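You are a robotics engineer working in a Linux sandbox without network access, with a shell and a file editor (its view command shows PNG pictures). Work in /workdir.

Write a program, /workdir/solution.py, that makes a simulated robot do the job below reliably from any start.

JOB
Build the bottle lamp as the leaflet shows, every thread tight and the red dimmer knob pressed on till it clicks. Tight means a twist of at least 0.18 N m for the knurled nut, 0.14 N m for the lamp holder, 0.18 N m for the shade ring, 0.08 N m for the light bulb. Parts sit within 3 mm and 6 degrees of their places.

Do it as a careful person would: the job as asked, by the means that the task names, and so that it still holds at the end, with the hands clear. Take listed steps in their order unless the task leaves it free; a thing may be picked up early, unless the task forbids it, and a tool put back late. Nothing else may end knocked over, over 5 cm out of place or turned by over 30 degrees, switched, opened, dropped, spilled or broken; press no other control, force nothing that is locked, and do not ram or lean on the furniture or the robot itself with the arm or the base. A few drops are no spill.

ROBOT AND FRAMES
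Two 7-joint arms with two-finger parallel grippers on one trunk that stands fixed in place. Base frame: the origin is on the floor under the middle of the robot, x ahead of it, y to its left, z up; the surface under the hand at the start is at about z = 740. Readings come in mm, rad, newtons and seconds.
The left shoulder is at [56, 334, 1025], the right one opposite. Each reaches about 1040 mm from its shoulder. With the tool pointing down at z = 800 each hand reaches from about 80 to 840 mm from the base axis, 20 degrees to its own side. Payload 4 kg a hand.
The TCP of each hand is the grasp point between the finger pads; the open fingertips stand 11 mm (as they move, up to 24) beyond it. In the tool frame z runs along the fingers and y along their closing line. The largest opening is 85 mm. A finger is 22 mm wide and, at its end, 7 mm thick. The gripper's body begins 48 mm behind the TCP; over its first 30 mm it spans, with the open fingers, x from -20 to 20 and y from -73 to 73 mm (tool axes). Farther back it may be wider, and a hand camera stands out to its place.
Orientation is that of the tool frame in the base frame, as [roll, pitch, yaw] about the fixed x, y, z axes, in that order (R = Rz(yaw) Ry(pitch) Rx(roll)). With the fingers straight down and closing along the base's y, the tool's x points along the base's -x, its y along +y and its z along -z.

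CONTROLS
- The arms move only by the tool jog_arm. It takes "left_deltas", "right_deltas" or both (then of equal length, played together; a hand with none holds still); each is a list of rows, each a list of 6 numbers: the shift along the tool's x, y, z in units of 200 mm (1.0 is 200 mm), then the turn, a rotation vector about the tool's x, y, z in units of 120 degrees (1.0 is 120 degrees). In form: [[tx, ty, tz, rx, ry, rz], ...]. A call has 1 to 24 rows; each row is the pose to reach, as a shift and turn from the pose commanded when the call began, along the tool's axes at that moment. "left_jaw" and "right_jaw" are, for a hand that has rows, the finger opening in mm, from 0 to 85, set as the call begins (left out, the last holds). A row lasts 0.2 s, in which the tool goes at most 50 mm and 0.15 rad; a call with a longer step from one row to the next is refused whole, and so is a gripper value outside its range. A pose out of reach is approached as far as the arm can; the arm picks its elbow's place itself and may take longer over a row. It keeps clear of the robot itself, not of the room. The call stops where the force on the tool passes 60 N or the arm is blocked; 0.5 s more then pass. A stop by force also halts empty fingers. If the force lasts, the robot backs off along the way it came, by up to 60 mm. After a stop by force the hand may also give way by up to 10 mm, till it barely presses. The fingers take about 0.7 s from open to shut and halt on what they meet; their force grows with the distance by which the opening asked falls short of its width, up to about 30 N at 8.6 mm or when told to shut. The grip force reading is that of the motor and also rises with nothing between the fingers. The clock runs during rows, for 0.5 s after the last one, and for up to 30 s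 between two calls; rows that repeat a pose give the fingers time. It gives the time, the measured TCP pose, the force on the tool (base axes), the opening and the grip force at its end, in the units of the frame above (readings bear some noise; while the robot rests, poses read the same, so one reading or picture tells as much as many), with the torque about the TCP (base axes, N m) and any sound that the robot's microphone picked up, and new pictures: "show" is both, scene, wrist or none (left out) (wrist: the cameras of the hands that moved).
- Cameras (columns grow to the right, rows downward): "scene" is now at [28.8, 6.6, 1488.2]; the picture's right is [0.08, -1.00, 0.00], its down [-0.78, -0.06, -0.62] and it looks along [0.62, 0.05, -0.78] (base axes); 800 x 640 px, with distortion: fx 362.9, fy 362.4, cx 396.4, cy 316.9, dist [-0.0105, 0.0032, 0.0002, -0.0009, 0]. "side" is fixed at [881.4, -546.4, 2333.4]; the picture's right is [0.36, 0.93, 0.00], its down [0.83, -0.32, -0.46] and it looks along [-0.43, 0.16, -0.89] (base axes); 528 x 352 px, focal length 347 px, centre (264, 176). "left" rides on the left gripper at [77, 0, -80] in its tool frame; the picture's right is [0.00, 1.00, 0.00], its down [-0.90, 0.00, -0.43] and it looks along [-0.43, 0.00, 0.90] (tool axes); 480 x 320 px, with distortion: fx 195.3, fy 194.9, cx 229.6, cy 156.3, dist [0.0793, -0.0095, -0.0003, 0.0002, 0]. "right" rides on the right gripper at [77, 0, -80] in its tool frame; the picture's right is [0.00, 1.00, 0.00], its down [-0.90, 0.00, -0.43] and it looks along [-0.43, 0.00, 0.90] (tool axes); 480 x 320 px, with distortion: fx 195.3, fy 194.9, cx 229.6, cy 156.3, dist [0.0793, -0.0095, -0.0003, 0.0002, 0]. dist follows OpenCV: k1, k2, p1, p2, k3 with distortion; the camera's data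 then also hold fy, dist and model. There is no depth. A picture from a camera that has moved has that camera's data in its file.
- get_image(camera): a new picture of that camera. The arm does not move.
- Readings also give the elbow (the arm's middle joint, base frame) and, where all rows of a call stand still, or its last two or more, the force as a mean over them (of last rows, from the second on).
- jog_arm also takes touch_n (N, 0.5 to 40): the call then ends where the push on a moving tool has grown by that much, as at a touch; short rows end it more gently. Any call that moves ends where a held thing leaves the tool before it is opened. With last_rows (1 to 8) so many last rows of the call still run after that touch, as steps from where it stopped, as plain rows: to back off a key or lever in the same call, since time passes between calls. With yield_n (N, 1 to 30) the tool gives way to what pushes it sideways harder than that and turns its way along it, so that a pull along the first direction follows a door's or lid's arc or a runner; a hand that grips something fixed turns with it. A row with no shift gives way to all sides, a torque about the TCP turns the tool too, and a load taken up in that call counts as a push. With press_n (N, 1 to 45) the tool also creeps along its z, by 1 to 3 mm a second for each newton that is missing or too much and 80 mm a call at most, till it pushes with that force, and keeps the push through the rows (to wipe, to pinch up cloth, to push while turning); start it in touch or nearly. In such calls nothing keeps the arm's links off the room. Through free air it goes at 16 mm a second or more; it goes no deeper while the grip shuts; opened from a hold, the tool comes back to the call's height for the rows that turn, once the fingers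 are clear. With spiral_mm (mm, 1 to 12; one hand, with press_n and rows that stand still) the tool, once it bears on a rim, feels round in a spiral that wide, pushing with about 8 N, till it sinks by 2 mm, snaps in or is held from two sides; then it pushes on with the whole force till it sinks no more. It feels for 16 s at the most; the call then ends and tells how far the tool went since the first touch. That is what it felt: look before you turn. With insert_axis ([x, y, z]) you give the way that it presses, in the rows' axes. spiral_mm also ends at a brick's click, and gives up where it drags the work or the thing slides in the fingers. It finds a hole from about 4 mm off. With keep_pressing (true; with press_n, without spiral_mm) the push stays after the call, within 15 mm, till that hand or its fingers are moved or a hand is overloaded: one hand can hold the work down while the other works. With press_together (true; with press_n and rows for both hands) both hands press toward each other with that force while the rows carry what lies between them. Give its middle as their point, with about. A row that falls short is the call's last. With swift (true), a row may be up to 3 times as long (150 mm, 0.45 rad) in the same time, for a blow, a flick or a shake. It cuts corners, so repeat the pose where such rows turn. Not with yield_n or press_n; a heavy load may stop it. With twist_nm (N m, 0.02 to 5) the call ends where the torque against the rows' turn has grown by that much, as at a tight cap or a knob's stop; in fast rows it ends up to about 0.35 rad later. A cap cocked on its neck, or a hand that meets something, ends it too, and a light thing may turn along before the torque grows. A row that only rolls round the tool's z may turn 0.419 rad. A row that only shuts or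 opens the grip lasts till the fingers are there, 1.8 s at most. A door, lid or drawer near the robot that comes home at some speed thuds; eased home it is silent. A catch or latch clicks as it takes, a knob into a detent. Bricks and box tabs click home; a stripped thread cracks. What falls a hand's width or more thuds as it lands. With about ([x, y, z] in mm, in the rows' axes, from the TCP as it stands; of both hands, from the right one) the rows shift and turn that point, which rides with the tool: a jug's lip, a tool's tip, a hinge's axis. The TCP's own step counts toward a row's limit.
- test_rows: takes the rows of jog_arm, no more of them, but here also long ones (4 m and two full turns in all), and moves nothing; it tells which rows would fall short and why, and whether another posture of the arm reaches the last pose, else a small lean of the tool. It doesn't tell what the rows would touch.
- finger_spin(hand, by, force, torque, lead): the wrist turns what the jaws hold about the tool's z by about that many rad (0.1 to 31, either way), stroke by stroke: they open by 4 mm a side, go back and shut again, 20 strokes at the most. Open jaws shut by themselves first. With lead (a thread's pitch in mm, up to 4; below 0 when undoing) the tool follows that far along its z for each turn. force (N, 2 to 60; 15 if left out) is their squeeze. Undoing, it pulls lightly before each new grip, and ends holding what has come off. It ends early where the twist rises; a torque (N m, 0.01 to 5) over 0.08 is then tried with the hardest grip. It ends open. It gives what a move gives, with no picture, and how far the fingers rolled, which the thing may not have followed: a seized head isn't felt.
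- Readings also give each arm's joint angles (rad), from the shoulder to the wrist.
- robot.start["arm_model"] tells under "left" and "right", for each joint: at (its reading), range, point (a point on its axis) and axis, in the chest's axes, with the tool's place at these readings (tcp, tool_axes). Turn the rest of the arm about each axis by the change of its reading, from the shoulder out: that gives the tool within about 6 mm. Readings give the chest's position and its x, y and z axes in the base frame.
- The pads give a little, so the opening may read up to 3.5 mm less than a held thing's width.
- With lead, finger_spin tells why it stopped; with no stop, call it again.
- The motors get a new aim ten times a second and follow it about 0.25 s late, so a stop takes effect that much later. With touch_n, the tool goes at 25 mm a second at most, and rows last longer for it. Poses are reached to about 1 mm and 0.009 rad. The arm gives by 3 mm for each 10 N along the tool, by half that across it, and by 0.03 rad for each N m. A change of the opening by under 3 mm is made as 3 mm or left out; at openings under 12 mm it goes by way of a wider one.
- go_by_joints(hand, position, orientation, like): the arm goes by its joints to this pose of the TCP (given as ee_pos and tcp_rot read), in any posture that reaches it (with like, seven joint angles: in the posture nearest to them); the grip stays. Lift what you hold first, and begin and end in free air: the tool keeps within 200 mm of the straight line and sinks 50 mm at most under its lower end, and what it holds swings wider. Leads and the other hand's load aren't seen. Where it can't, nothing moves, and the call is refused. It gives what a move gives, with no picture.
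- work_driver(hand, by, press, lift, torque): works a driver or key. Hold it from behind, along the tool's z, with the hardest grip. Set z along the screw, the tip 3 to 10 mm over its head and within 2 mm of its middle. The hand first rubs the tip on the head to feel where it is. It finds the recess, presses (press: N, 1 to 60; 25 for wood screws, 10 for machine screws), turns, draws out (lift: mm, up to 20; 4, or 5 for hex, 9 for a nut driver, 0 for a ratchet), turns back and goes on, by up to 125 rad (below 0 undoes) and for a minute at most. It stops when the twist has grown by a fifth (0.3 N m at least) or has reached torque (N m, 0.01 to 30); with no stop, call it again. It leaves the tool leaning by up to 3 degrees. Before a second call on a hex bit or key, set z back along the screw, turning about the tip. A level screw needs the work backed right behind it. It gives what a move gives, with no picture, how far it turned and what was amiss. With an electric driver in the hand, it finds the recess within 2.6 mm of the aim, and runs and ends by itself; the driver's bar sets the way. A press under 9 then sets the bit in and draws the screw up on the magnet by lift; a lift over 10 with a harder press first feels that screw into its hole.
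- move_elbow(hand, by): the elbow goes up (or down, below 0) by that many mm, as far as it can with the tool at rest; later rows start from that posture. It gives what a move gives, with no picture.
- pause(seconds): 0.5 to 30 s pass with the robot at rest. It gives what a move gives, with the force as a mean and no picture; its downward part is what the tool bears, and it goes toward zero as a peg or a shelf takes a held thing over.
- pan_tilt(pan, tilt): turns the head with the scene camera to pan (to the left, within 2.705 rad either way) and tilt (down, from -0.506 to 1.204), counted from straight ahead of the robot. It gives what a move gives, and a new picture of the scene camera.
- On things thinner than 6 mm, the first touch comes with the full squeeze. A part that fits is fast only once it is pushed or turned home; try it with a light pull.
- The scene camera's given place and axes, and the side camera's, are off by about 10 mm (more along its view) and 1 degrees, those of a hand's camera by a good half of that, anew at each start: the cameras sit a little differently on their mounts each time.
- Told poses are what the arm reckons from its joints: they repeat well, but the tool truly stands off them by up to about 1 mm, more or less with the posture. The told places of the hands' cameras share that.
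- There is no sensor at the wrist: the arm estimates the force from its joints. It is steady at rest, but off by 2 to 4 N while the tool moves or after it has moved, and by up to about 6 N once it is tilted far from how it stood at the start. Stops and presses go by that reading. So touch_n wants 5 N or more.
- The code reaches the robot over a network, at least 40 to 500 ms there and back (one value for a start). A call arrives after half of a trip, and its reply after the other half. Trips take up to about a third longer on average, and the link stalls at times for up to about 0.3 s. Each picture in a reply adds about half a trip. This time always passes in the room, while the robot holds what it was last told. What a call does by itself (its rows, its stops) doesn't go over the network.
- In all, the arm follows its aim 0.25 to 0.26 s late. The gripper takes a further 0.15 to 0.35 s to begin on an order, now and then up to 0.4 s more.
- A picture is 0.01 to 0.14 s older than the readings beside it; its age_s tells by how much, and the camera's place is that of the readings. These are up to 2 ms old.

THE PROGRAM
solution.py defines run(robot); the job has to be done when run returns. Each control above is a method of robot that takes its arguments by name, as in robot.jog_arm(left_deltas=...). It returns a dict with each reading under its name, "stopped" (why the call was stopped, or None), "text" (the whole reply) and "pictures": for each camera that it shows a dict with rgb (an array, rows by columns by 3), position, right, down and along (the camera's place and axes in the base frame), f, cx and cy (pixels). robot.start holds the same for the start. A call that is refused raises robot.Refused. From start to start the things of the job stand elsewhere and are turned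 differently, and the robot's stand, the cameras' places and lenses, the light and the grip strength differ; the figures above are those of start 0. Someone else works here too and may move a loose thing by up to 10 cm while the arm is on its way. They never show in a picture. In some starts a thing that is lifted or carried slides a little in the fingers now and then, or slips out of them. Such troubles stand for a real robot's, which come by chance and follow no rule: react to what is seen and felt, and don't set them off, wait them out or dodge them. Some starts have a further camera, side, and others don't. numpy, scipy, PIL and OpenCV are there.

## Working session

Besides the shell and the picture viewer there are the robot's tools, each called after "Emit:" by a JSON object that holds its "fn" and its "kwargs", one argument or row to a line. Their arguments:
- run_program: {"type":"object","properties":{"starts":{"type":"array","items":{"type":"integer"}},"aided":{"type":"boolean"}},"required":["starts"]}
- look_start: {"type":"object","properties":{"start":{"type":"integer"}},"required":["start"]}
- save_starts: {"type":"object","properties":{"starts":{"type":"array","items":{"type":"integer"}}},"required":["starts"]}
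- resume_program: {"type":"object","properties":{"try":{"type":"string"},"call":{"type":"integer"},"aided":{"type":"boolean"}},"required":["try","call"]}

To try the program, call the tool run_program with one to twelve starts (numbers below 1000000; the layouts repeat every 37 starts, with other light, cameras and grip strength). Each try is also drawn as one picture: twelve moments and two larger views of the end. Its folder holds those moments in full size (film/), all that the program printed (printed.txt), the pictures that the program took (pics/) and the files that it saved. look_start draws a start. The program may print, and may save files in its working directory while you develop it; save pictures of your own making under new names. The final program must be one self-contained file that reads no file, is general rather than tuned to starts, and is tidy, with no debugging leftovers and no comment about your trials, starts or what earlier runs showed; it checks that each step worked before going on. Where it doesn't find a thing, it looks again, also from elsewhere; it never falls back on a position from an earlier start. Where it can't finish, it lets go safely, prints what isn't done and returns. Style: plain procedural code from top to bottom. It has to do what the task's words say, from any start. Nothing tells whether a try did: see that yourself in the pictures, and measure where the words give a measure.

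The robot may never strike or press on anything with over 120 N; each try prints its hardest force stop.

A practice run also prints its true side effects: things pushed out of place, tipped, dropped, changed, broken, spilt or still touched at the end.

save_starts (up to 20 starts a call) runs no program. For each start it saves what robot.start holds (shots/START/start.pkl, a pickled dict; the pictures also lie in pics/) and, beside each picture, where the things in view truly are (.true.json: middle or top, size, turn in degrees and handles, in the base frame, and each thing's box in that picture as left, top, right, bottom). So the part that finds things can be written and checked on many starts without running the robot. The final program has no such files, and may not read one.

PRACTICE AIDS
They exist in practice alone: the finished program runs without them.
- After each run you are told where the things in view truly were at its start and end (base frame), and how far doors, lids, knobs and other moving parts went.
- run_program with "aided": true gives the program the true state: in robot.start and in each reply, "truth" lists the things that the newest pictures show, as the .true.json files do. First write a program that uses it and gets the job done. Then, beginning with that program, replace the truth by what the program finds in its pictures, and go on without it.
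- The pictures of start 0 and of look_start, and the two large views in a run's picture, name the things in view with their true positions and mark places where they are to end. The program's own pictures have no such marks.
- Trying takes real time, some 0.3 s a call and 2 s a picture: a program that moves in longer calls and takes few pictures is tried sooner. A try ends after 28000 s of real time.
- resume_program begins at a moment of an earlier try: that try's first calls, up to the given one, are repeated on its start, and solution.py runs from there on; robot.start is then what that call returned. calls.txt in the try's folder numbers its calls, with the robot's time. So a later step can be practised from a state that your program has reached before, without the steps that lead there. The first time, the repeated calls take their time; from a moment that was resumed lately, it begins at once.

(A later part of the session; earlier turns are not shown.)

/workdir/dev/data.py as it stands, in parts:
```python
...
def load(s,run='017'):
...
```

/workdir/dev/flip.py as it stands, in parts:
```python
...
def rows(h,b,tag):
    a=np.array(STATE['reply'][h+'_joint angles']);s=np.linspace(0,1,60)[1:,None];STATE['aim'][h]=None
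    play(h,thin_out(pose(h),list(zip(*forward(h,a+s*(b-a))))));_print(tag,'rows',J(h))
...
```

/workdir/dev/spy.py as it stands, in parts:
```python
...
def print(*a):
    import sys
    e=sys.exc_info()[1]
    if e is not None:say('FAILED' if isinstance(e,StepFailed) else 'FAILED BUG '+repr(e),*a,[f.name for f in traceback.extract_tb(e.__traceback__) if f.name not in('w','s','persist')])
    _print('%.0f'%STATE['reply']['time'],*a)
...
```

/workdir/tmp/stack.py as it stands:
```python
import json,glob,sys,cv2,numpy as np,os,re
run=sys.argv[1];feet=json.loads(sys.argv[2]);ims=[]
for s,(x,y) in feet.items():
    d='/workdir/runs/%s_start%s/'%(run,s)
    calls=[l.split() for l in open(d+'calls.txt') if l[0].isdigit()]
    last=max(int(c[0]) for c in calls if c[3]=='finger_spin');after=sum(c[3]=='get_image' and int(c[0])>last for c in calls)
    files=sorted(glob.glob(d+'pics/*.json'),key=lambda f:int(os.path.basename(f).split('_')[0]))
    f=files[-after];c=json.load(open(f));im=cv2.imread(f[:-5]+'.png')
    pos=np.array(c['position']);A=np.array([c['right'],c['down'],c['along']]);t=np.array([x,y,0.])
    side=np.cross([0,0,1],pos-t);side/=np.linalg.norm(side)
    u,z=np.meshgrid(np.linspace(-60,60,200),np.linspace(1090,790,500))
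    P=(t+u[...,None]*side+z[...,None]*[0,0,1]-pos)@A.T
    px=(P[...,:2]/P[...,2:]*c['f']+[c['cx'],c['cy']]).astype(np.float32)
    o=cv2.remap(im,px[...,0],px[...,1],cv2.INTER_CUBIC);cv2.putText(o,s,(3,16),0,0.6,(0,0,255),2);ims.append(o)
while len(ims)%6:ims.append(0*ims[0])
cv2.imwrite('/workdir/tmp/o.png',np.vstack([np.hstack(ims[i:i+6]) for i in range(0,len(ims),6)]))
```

View /workdir/runs/042_start310/film.png

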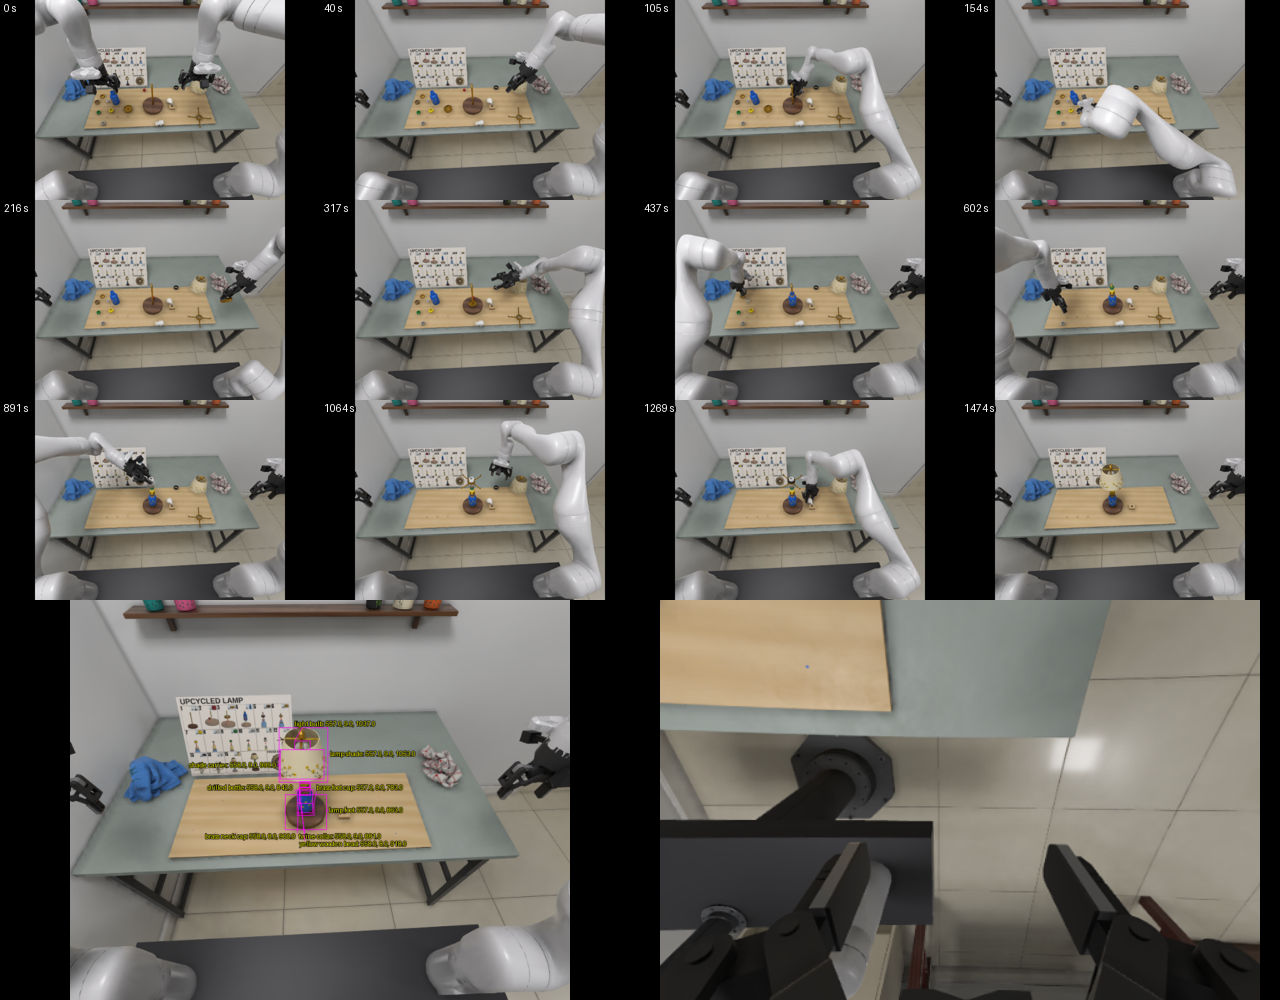

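```bash
cd /workdir && python3 tmp/stack.py 042 '{"296":[562,80],"297":[462,39],"298":[561,52],"301":[554,42],"302":[558,86],"307":[572,-33],"308":[605,83],"309":[537,49],"310":[557,9],"312":[547,-31],"313":[458,-33],"314":[485,45]}' && cp tmp/o.png tmp/stack042.png
cat > tmp/knobs.py <<'E'
import json,glob,sys,cv2,numpy as np,os
run=sys.argv[1];feet=json.loads(sys.argv[2]);rows=[]
for s,(x,y,yaw) in feet.items():
    d='/workdir/runs/%s_start%s/'%(run,s)
    k=np.array([x+52*np.cos(np.radians(yaw-90)),y+52*np.sin(np.radians(yaw-90)),785.]);out=np.r_[k[:2]-[x,y],0]/52
    files=sorted(glob.glob(d+'pics/*.json'),key=lambda f:int(os.path.basename(f).split('_')[0]));got=[]
    for f in files[20:]:
        c=json.load(open(f));pos=np.array(c['position']);A=np.array([c['right'],c['down'],c['along']]);P=A@(k-pos)
        u=P[:2]/P[2]*c['f']+[c['cx'],c['cy']];ray=(pos-k)/np.linalg.norm(pos-k)
        if P[2]>0 and 30<u[0]<450 and 25<u[1]<250 and ray@out>0.2 and np.linalg.norm(pos-k)<420:got.append((f,u,c['f']/P[2]))
    ims=[]
    for f,u,sc in [got[i] for i in np.linspace(0,len(got)-1,5).astype(int)]:
        m=200/(110*sc);o=cv2.warpAffine(cv2.imread(f[:-5]+'.png'),np.array([[m,0,100-m*u[0]],[0,m,100-m*u[1]]]),(200,200),flags=cv2.INTER_CUBIC)
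        cv2.putText(o,s+' '+os.path.basename(f)[:3],(3,16),0,0.6,(0,0,255),2);ims.append(o)
    rows.append(np.hstack(ims))
cv2.imwrite('/workdir/tmp/k.png',np.vstack(rows))
E
python3 tmp/knobs.py 042 '{"307":[572,-33,59],"310":[557,9,85],"309":[537,49,83]}'; sed -n 60,175p runs/042_start310/calls.txt | awk '{printf "%s:%s:%s ", $1,$2,substr($4,1,6)}'
```

```text
60:126.4:get_im 61:130.6:jog_ar 62:132.7:jog_ar 63:135.9:jog_ar 64:139.3:jog_ar 65:141.5:jog_ar 66:141.6:get_im 67:142.6:jog_ar 68:143.4:jog_ar 69:145.2:jog_ar 70:147.1:jog_ar 71:148.1:jog_ar 72:153.6:move_e 73:156.8:jog_ar 74:160.2:jog_ar 75:161.2:move_e 76:162.0:jog_ar 77:162.9:move_e 78:163.7:jog_ar 79:164.7:move_e 80:165.5:jog_ar 81:166.6:move_e 82:167.4:jog_ar 83:168.3:move_e 84:171.5:jog_ar 85:173.1:move_e 86:174.4:jog_ar 87:179.2:go_by_ 88:181.9:jog_ar 89:183.5:move_e 90:185.8:jog_ar 91:186.8:move_e 92:188.9:jog_ar 93:189.9:move_e 94:192.8:jog_ar 95:194.5:move_e 96:195.9:jog_ar 97:200.8:go_by_ 98:203.5:jog_ar 99:205.0:move_e 100:207.8:jog_ar 101:209.0:move_e 102:211.9:jog_ar 103:213.0:move_e 104:215.7:jog_ar 105:217.5:move_e 106:219.7:jog_ar 107:223.8:go_by_ 108:226.1:jog_ar 109:227.3:jog_ar 110:228.9:move_e 111:231.8:jog_ar 112:232.7:move_e 113:234.5:jog_ar 114:239.1:go_by_ 115:246.2:go_by_ 116:252.5:go_by_ 117:254.8:jog_ar 118:254.9:get_im 119:258.9:jog_ar 120:260.3:jog_ar 121:260.4:get_im 122:263.2:jog_ar 123:264.7:jog_ar 124:264.8:get_im 125:268.5:jog_ar 126:269.9:jog_ar 127:270.0:get_im 128:271.1:jog_ar 129:272.9:jog_ar 130:274.6:jog_ar 131:275.6:jog_ar 132:279.0:jog_ar 133:280.4:jog_ar 134:280.4:get_im 135:282.9:jog_ar 136:283.7:jog_ar 137:285.2:jog_ar 138:286.3:jog_ar 139:300.1:jog_ar 140:305.5:jog_ar 141:306.8:jog_ar 142:307.9:jog_ar 143:309.1:jog_ar 144:312.5:jog_ar 145:315.5:jog_ar 146:317.4:move_e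 147:318.9:jog_ar 148:319.1:get_im 149:321.4:jog_ar 150:322.8:jog_ar 151:322.9:get_im 152:326.8:jog_ar 153:329.5:jog_ar 154:331.0:jog_ar 155:334.4:jog_ar 156:336.6:jog_ar 157:336.7:get_im 158:337.7:jog_ar 159:338.5:jog_ar 160:340.9:jog_ar 161:342.5:jog_ar 162:343.8:jog_ar 163:346.7:jog_ar 164:349.5:jog_ar 165:350.9:jog_ar 166:351.0:get_im 167:352.8:jog_ar 168:353.6:jog_ar 169:356.2:jog_ar 170:361.6:jog_ar 171:362.8:jog_ar 172:365.1:jog_ar 173:366.7:jog_ar 174:367.9:jog_ar 175:368.9:jog_ar Traceback (most recent call last):
  File "/workdir/tmp/knobs.py", line 12, in <module>
    for f,u,sc in [got[i] for i in np.linspace(0,len(got)-1,5).astype(int)]:
                   ~~~^^^
IndexError: list index out of range
```

View /workdir/tmp/stack042.png

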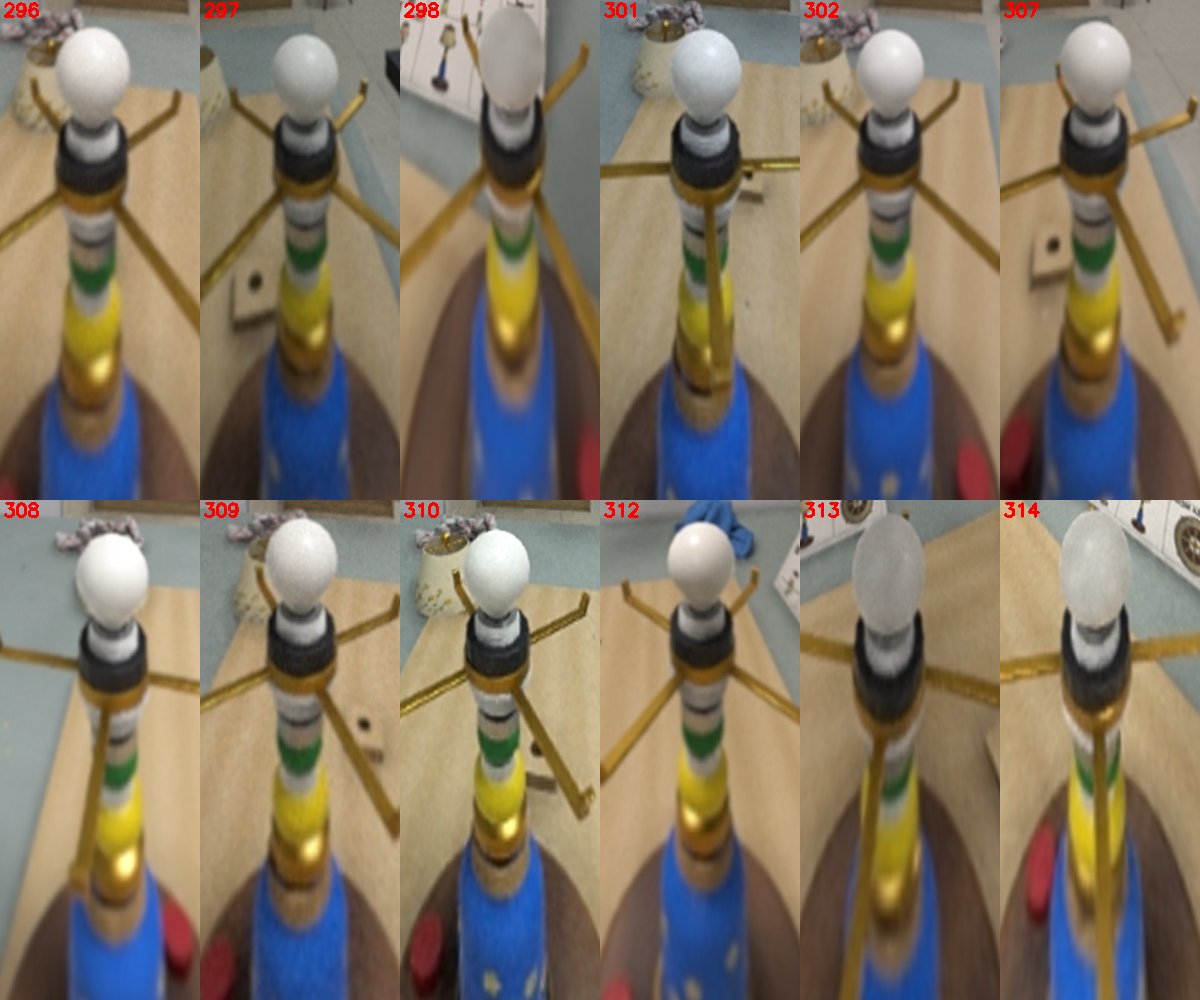

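View /workdir/tmp/k.png

```text
The path /workdir/tmp/k.png does not exist. Please provide a valid path.
```

```bash
cd /workdir && sed -n 136,413p src/b_motion.py
```

```text
def reach_margin(hand, positions, rots):
    """How far (about rad) each pose stays inside the comfortable joint ranges; below 0 it is not used.

    A nearly straight wrist and a reach across the body, where the wrist may flip over, count from well before their limits.
    """
    _, wrists, joints = elbow_up(hand, positions, rots)
    arm = STATE["arms"][hand]
    span = np.linalg.norm(wrists - arm["shoulder"], axis=1)
    bent, across = joints[:, 5] - 0.2, (230 + wrists[:, 1] * np.sign(arm["shoulder"][1])) / 100
    return np.min([(arm["upper"] + arm["fore"] - 12 - span) / 80, 2.42 - joints[:, 3], 1.95 - joints[:, 5],
                   2.75 - np.abs(joints[:, 6]), 2.5 - np.abs(joints[:, 4]), 2.0 - np.abs(joints[:, 0]), joints[:, 1] + 0.7,
                   (np.hypot(wrists[:, 0], wrists[:, 1]) - 230) / 100, bent, np.abs(bent) / 2.5, across, np.abs(across) / 9], axis=0)


def reach_merit(hand, stations, rots):
    """For each orientation, how easily the arm serves all its stations: up to 10, or -inf."""
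    margin = np.min([reach_margin(hand, positions, rots) for positions in stations], axis=0)
    return np.where(margin > 0, 40 * np.minimum(margin, 0.25), -np.inf)


def usual_joints(hand, place):
    return elbow_up(hand, place[0][None], place[1][None])[2][0]


# ---------------------------------------------------------------- clearance

def fingertip(width):
    """How far the fingertips stand beyond the TCP at this opening."""
    return 24.0 - 57.15 + np.sqrt(57.15 ** 2 - (width / 2 - 5.5) ** 2)


def hand_spheres(width):
    """Spheres (x, y, z, radius in the tool frame) that stand for the hand; the first 24 are its fingers."""
    half, tip = width / 2, fingertip(width)
    fingers = [(x, side * (half + out), tip - back, radius) for side in (-1, 1)
               for out, back, radius, xs in ((3.7, 3.5, 3.7, (-7.3, 0, 7.3)), (7, 12, 7, (-4.5, 0, 4.5)),
                                             (7, 22, 7.5, (-4.5, 0, 4.5)), (9, 33, 9, (-5, 0, 5))) for x in xs]
    links = [(x, side * y, z, radius) for side in (-1, 1) for x in (-6, 6)
             for y, z, radius in ((half + 14, tip - 47, 13), (half / 2 + 34, tip - 62, 14),
                                  (half / 4 + 48, -60, 15), (half / 2 + 15, -55, 14))]
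    body = [(0, y, -68, 20) for y in (-30, 0, 30)] + [(0, 0, -122, 42)] + [(0, 0, z, 47) for z in (-165, -210, -260, -309)]
    box = [(-47, y, z, 12) for y in (-13, 13) for z in (-91, -112)] + [(-54, y, -85, 4) for y in (-18, 0, 18)]
    camera = [(80, y, -100, 21) for y in (-6, 6)] + [(52, 0, -115, 10)] + [(62, y, -156, 22) for y in (-28, 0, 28)]
    return np.array(fingers + links + body + box + camera, float)


def seen_from(thing, points):
    """Level coordinates of points in the frame of the board or the leaflet."""
    return np.moveaxis((np.asarray(points)[..., :2] - STATE[thing]["centre"]) @ STATE[thing]["axes"], -1, 0)


def floor_height(points):
    """Height of the board or the table under these points."""
    x, y = seen_from("board", points)
    return np.where((np.abs(x) <= BOARD_HALF[0]) & (np.abs(y) <= BOARD_HALF[1]), BOARD_Z, TABLE_Z)


def corner_gap(a, b):
    """Distance from a solid that is bounded two ways, given how far outside each bound a point lies."""
    return np.hypot(np.maximum(a, 0), np.maximum(b, 0)) + np.minimum(np.maximum(a, b), 0)


def post_gaps(centres, radii, posts):
    """Gaps, up to 40, between spheres and upright posts (x, y, radius, bottom, top)."""
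    x, y, z = np.moveaxis(centres, -1, 0).astype(np.float32)
    gaps = np.zeros_like(x) + (radii + 40).astype(np.float32)
    near = np.max(radii) + 40
    low, high = centres.reshape(-1, 3).min(0) - near, centres.reshape(-1, 3).max(0) + near
    for px, py, radius, bottom, top in np.asarray(posts, np.float32):
        if low[0] - radius < px < high[0] + radius and low[1] - radius < py < high[1] + radius and low[2] < top and bottom < high[2]:
            gaps = np.minimum(gaps, corner_gap(np.hypot(x - px, y - py) - radius, np.maximum(z - top, bottom - z)))
    return gaps - radii


def floor_gaps(centres, radii):
    x, y = seen_from("board", centres)
    beside = np.maximum(np.abs(x) - BOARD_HALF[0], np.abs(y) - BOARD_HALF[1])
    return np.minimum(centres[..., 2] - TABLE_Z, corner_gap(beside, centres[..., 2] - BOARD_Z)) - radii


def thing_gaps(centres, radii, posts):
    """Gaps between spheres and the posts, the leaflet, and the cloths at either end of the table."""
    x, y = seen_from("board", centres)
    behind, along = seen_from("leaflet", centres)
    height = centres[..., 2]
    cloths = np.max([np.where(y > 0, 460, 500) - np.abs(y), 50 - x, height - 800], axis=0)
    leaflet = np.max([0.5 * (height - TABLE_Z) - 0.866 * behind - 3, height - 1012, np.abs(along) - 225], axis=0)
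    return np.minimum(np.minimum(cloths, leaflet) - radii, post_gaps(centres, radii, posts))


def placed(spheres, positions, rots):
    return positions[:, None] + spheres[:, :3] @ rots.transpose(0, 2, 1), spheres[:, 3]


def hand_gaps(positions, rots, width, posts):
    """Least gaps of the fingers to the floor, of the fingers to things, and of the rest of the hand to either."""
    fingers, rest = (placed(spheres, positions, rots) for spheres in np.split(hand_spheres(width), [24]))
    return (floor_gaps(*fingers).min(1), thing_gaps(*fingers, posts).min(1),
            np.minimum(floor_gaps(*rest), thing_gaps(*rest, posts)).min(1))


def forearm_gaps(hand, positions, rots, posts):
    """Least gap of the forearm, allowing for an elbow that has swung some way to either side."""
    elbows, wrists, _ = elbow_up(hand, positions, rots)
    aside = unit(np.cross(wrists - STATE["arms"][hand]["shoulder"], UP))
    elbows = elbows[:, None] + 110 * aside[:, None] * np.array([-1, 0, 1])[:, None] - 25 * UP
    centres = np.hstack([wrists[:, None] + share * (elbows - wrists[:, None]) for share in (0.2, 0.4, 0.6, 0.8)])
    return np.minimum(floor_gaps(centres, 62.0), thing_gaps(centres, np.full(12, 62.0), posts)).min(1)


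def clearance(hand, positions, rots, width, posts):
    """Least gap of the hand, its load and the forearm to anything."""
    gaps = [*hand_gaps(positions, rots, width, posts), forearm_gaps(hand, positions, rots, posts)]
    if hand in STATE["held"]:
        load = placed(STATE["held"][hand]["spheres"], positions, rots)
        gaps.append(np.minimum(floor_gaps(*load), thing_gaps(*load, posts)).min(1))
    return np.min(gaps, axis=0)


# ---------------------------------------------------------------- travel

def stacked(poses):
    return np.array([p for p, _ in poses]), np.array([r for _, r in poses])


def joint_line(hand, start, end):
    """Closely spaced poses of the tool as the joints go evenly from one pose to the other, the wrist starting as it is wound now."""
    joints = [usual_joints(hand, start), usual_joints(hand, end)]
    wound = STATE["reply"][hand + "_joint angles"][6] - joints[0][6]
    joints[0][6] += 2 * np.pi * np.sign(wound) * (abs(wound) > 4)
    share = np.linspace(0, 1, 8 + int(25 * np.abs(joints[1] - joints[0]).max()))[:, None]
    positions, rots = forward(hand, joints[0] + share * (joints[1] - joints[0]))
    positions += (start[0] - positions[0]) * (1 - share) + (end[0] - positions[-1]) * share
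    return list(zip(positions[1:-1], rots[1:-1])) + [end]


def thin_out(start, poses):
    """Poses along the same path, as far apart as rows may be."""
    positions, rots = stacked([start] + poses)
    turns = Rotation.from_matrix(rots[:-1].transpose(0, 2, 1) @ rots[1:]).as_rotvec()
    steps = np.maximum(np.linalg.norm(np.diff(positions, axis=0), axis=1) / 46, np.linalg.norm(turns, axis=1) / 0.138)
    way = np.r_[0, np.cumsum(steps + 1e-9)]
    rows = []
    for mark in np.linspace(0, way[-1], int(np.ceil(way[-1])) + 1)[1:-1]:
        k = np.searchsorted(way, mark) - 1
        share = (mark - way[k]) / (way[k + 1] - way[k])
        rows.append((positions[k] + share * (positions[k + 1] - positions[k]),
                     rots[k] @ Rotation.from_rotvec(share * turns[k]).as_matrix()))
    return rows + [poses[-1]]


def plan_path(hand, goal, width):
    """A short path in three legs (up, across, down) that is in reach and keeps clear of things."""
    start, posts = aim(hand), obstacles()
    shoulder = STATE["arms"][hand]["shoulder"]
    ends = clearance(hand, *stacked([start, goal]), width, posts)
    far = np.linalg.norm((goal[0] - start[0])[:2]) > 120

    def risk(poses):
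        positions, rots = stacked(poses)
        gaps = clearance(hand, positions, rots, width, posts)
        usual = np.minimum(ends[0] - 2 + 0.15 * np.linalg.norm(positions - start[0], axis=1),
                           ends[1] - 2 + 0.15 * np.linalg.norm(positions - goal[0], axis=1))
        if (gaps < np.minimum(usual - 2, 5.0)).any():
            return np.inf
        return 25.0 * max(0.0, (np.minimum(usual, 24.0) - gaps).max())

    def legs(end):
        inward = unit((shoulder - end[0]) * [1, 1, 0])
        back = unit(-end[1][:, 2] * [1, 1, 0])
        lowest = min(0.0, reach_margin(hand, *stacked([end]))[0]) - 0.05
        asides = (0 * UP, 70 * back, 100 * inward, 200 * inward, -100 * inward)
        found = [(0.0, [end])]
        for first in (50 * UP, -50 * end[1][:, 2], *circle(55.0, 8)):
            for rise, aside in itertools.product((0, 60, 130, 210, 290, 370), asides):
                knee, top = (end[0] + first, end[1]), (end[0] + first + rise * UP + aside, end[1])
                poses = [end] + line(end, knee, 12.0) + line(knee, top, 12.0)
                if top[0][2] < 1260 and reach_margin(hand, *stacked(poses)).min() > lowest:
                    found.append((np.linalg.norm(first) + rise + np.linalg.norm(aside) + risk(poses), poses))
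            found = [(cost, poses) for cost, poses in found if np.isfinite(cost)]
            if len(found) > 4:
                break
        return [(cost + 4 * far * max(0.0, TRAVEL_Z - poses[-1][0][2]), poses) for cost, poses in found]

    ups, downs = legs(start), legs(goal)
    routes = sorted(((a + b + np.linalg.norm(up[-1][0] - down[-1][0]), up, down) for a, up in ups for b, down in downs),
                    key=lambda route: route[0])
    best, best_cost = None, np.inf
    for cost, up, down in routes[:40] + routes[40::max(1, len(routes) // 120)]:
        if cost >= best_cost:
            break
        across = joint_line(hand, up[-1], down[-1])
        cost += risk(across[::2] + across[-1:])
        if cost < best_cost:
            best, best_cost = up + across + down[::-1], cost
    return best


def raise_elbow(hand):
    lack = elbow_up(hand, *stacked([pose(hand)]))[0][0, 2] - STATE["reply"][hand + "_elbow"][2]
    if lack > 25:
        STATE["aim"][hand] = None
        call("move_elbow", hand=hand, by=float(min(lack + 20, 400)))


def off_pose(hand, position, rot):
    """How far (mm) the hand is from a pose, a degree counting as 1.7 mm."""
    here, facing = pose(hand)
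    return max(np.linalg.norm(here - position), 100 * Rotation.from_matrix(facing.T @ rot).magnitude())


def follow(hand, position, rot, jaw=None):
    """Takes the hand along a clear path toward a pose, raising the elbow as it sinks; tells whether it got there."""
    path = plan_path(hand, (position, rot), max(opening(hand), jaw or 0))
    if path is None:
        raise StepFailed("no clear way for the %s hand" % hand)
    rows = thin_out(path[0], path)
    cuts = np.linspace(0, len(rows) - 4, 2 + len(rows) // 18).astype(int) if len(rows) > 8 else [0]
    for first, last in zip(cuts, [*cuts[1:], len(rows)]):
        raise_elbow(hand)
        jog(hand, line(aim(hand), rows[first], 48.0, 8.2) + rows[first + 1:last], jaw)
        if STATE["reply"]["stopped"]:
            raise StepFailed("the %s hand was stopped on its way" % hand)
        if off_pose(hand, *rows[last - 1]) > 25:
            return False
    return off_pose(hand, position, rot) < 6


def rest_pose(hand):
    return np.array([370.0, 500.0 if hand == "left" else -500.0, 1060.0]), tool_rot(0.0)


def unwind(hand):
    """Takes the hand to its resting place by the joints, if it is not there yet or the arm is twisted out of its usual posture.

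    A wrist that has flipped over is rolled back while it is only a little bent.
    """
    position, rot = rest_pose(hand)
    above = np.r_[position[:2], max(position[2] + 25, pose(hand)[0][2])]
    now, usual = np.array(STATE["reply"][hand + "_joint angles"]), usual_joints(hand, (above, rot))
    if np.abs(now - usual).max() > 1.3 or np.linalg.norm(pose(hand)[0] - position) > 30:
        STATE["aim"][hand] = None
        postures = np.array([now, usual, usual] if now[5] < 0 else [usual])
        postures[:-1, 5] = -0.5
        try:
            for joints, there, turned_to in zip(postures, *forward(hand, postures)):
                call("go_by_joints", hand=hand, position=there.tolist(), like=joints.tolist(),
                     orientation=Rotation.from_matrix(turned_to).as_euler("xyz").tolist())
        except STATE["robot"].Refused:
            move(hand, above, rot)
    if apart(pose(hand)[0], position) > 150:
        raise StepFailed("the %s hand does not get out of the way" % hand)
    STATE["parked"][hand] = True


def park(hand):
    """Takes a hand out to its side, where it is not in the other one's way; an arm that is stuck goes by the joints, high up."""
    position, rot = rest_pose(hand)
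    if not follow(hand, position, rot):
        follow(hand, position, pose(hand)[1])
    if apart(pose(hand)[0], position) > 150:
        safe = max(post[4] for post in obstacles()) + 120
        follow(hand, np.r_[pose(hand)[0][:2], safe + 30], pose(hand)[1])
        if pose(hand)[0][2] < safe:
            raise StepFailed("the %s arm is stuck" % hand)
    unwind(hand)


def travel(hand, position, rot, jaw=None):
    """Takes the hand to a pose, by way of its resting place if the arm's posture does not get there."""
    if not STATE["parked"][other_hand(hand)]:
        park(other_hand(hand))
    for _ in range(2):
        STATE["parked"][hand] = False
        if follow(hand, position, rot, jaw):
            return
        park(hand)
    raise StepFailed("the %s hand does not get to its pose" % hand)
```

```bash
cd /workdir && cat > solution.py <<'E'
def run(robot):
    print('\n'.join(l for l in robot.start['text'].split('\n') if not l.startswith(('chest', 'head', 'left_m', 'right_m', 'left_c'))))
E
```

```text
(no output)
```

Emit:
{"fn": "resume_program", "kwargs": {
  "try": "042_start310",
  "call": 71
}}

```text
start 310: the program ran to its end; ended at 148 s after 0 calls; force stops 0; side effects: bl cup is still touched; picture: runs/043_start310/film.png
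truly, at the start (base frame, mm): lamp foot middle [557.0, 8.0, 863.0], turned 85.0 degrees; brass foot cup middle [539.0, 184.0, 755.0], turned -172.0 degrees; drilled bottle middle [606.0, 278.0, 809.0], turned 151.0 degrees; twine collar middle [608.0, 416.0, 756.0], turned -171.0 degrees; brass neck cap middle [665.0, 391.0, 755.0], turned 121.0 degrees; yellow wooden bead middle [527.0, 299.0, 760.0], turned -131.0 degrees; white spacer middle [615.0, 341.0, 754.0], turned 98.0 degrees; green wooden bead middle [517.0, 384.0, 758.0], turned -93.0 degrees; shade carrier middle [449.0, -305.0, 755.0], turned 126.0 degrees; lamp shade middle [733.0, -369.0, 805.0], turned 36.0 degrees; knurled nut middle [432.0, 335.0, 754.0], turned 101.0 degrees; lamp holder middle [411.0, -33.0, 768.0], turned 94.0 degrees; shade ring middle [732.0, -184.0, 755.0], turned 60.0 degrees; light bulb middle [577.0, -121.0, 771.0], turned -53.0 degrees; dimmer knob middle [714.0, 73.0, 757.0], turned -27.0 degrees; lamp project board middle [572.0, 22.0, 752.0], turned -90.0 degrees
truly, at the end (base frame, mm): lamp foot middle [557.0, 9.0, 863.0], turned 85.0 degrees; brass foot cup middle [540.0, 184.0, 784.0], turned -173.0 degrees; drilled bottle middle [606.0, 278.0, 809.0], turned 151.0 degrees; twine collar middle [608.0, 416.0, 756.0], turned -171.0 degrees; brass neck cap middle [665.0, 391.0, 755.0], turned 121.0 degrees; yellow wooden bead middle [527.0, 299.0, 760.0], turned -131.0 degrees; white spacer middle [615.0, 341.0, 754.0], turned 98.0 degrees; green wooden bead middle [517.0, 384.0, 758.0], turned -93.0 degrees; shade carrier middle [449.0, -305.0, 755.0], turned 126.0 degrees; lamp shade middle [733.0, -369.0, 805.0], turned 36.0 degrees; knurled nut middle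 [432.0, 335.0, 754.0], turned 101.0 degrees; lamp holder middle [408.0, -33.0, 768.0], turned 123.0 degrees; shade ring middle [732.0, -184.0, 755.0], turned 60.0 degrees; light bulb middle [576.0, -119.0, 771.0], turned -38.0 degrees; dimmer knob middle [609.0, 4.0, 785.0], turned 0.0 degrees; lamp project board middle [572.0, 22.0, 752.0], turned -90.0 degrees
time: 148.1
left_ee_pos: [372.3, 499.7, 1060.6]
left_tcp_rot: [3.14, 0.0, -0.005]
left_grip_width: 85.2
left_grip_force: 0.0
left_joint angles: [-0.693, 0.127, -0.218, 1.679, 0.026, 1.34, 0.476]
left_elbow: [96.9, 368.1, 1442.1]
right_ee_pos: [533.8, 180.1, 799.8]
right_tcp_rot: [3.138, -0.869, 0.352]
right_contact_force: [-0.3, 2.4, -1.7]
right_grip_width: 57.6
right_grip_force: 36.6
right_joint angles: [1.539, 1.115, 0.852, 1.696, 0.576, -0.115, -1.557]
right_elbow: [79.2, 49.0, 1205.9]
right joints allow a turn about the tool's z of: [3.84, -6.109]
```

```bash
cd /workdir && cp tmp/final_v3.py solution.py && md5sum solution.py && for s in 315 316 318 319 322 323 325 328 329 330 331 332; do ls -d runs/*_start$s 2>/dev/null; done; true
```

```text
663369419fd63b96a377b94a53d15a61  solution.py
```

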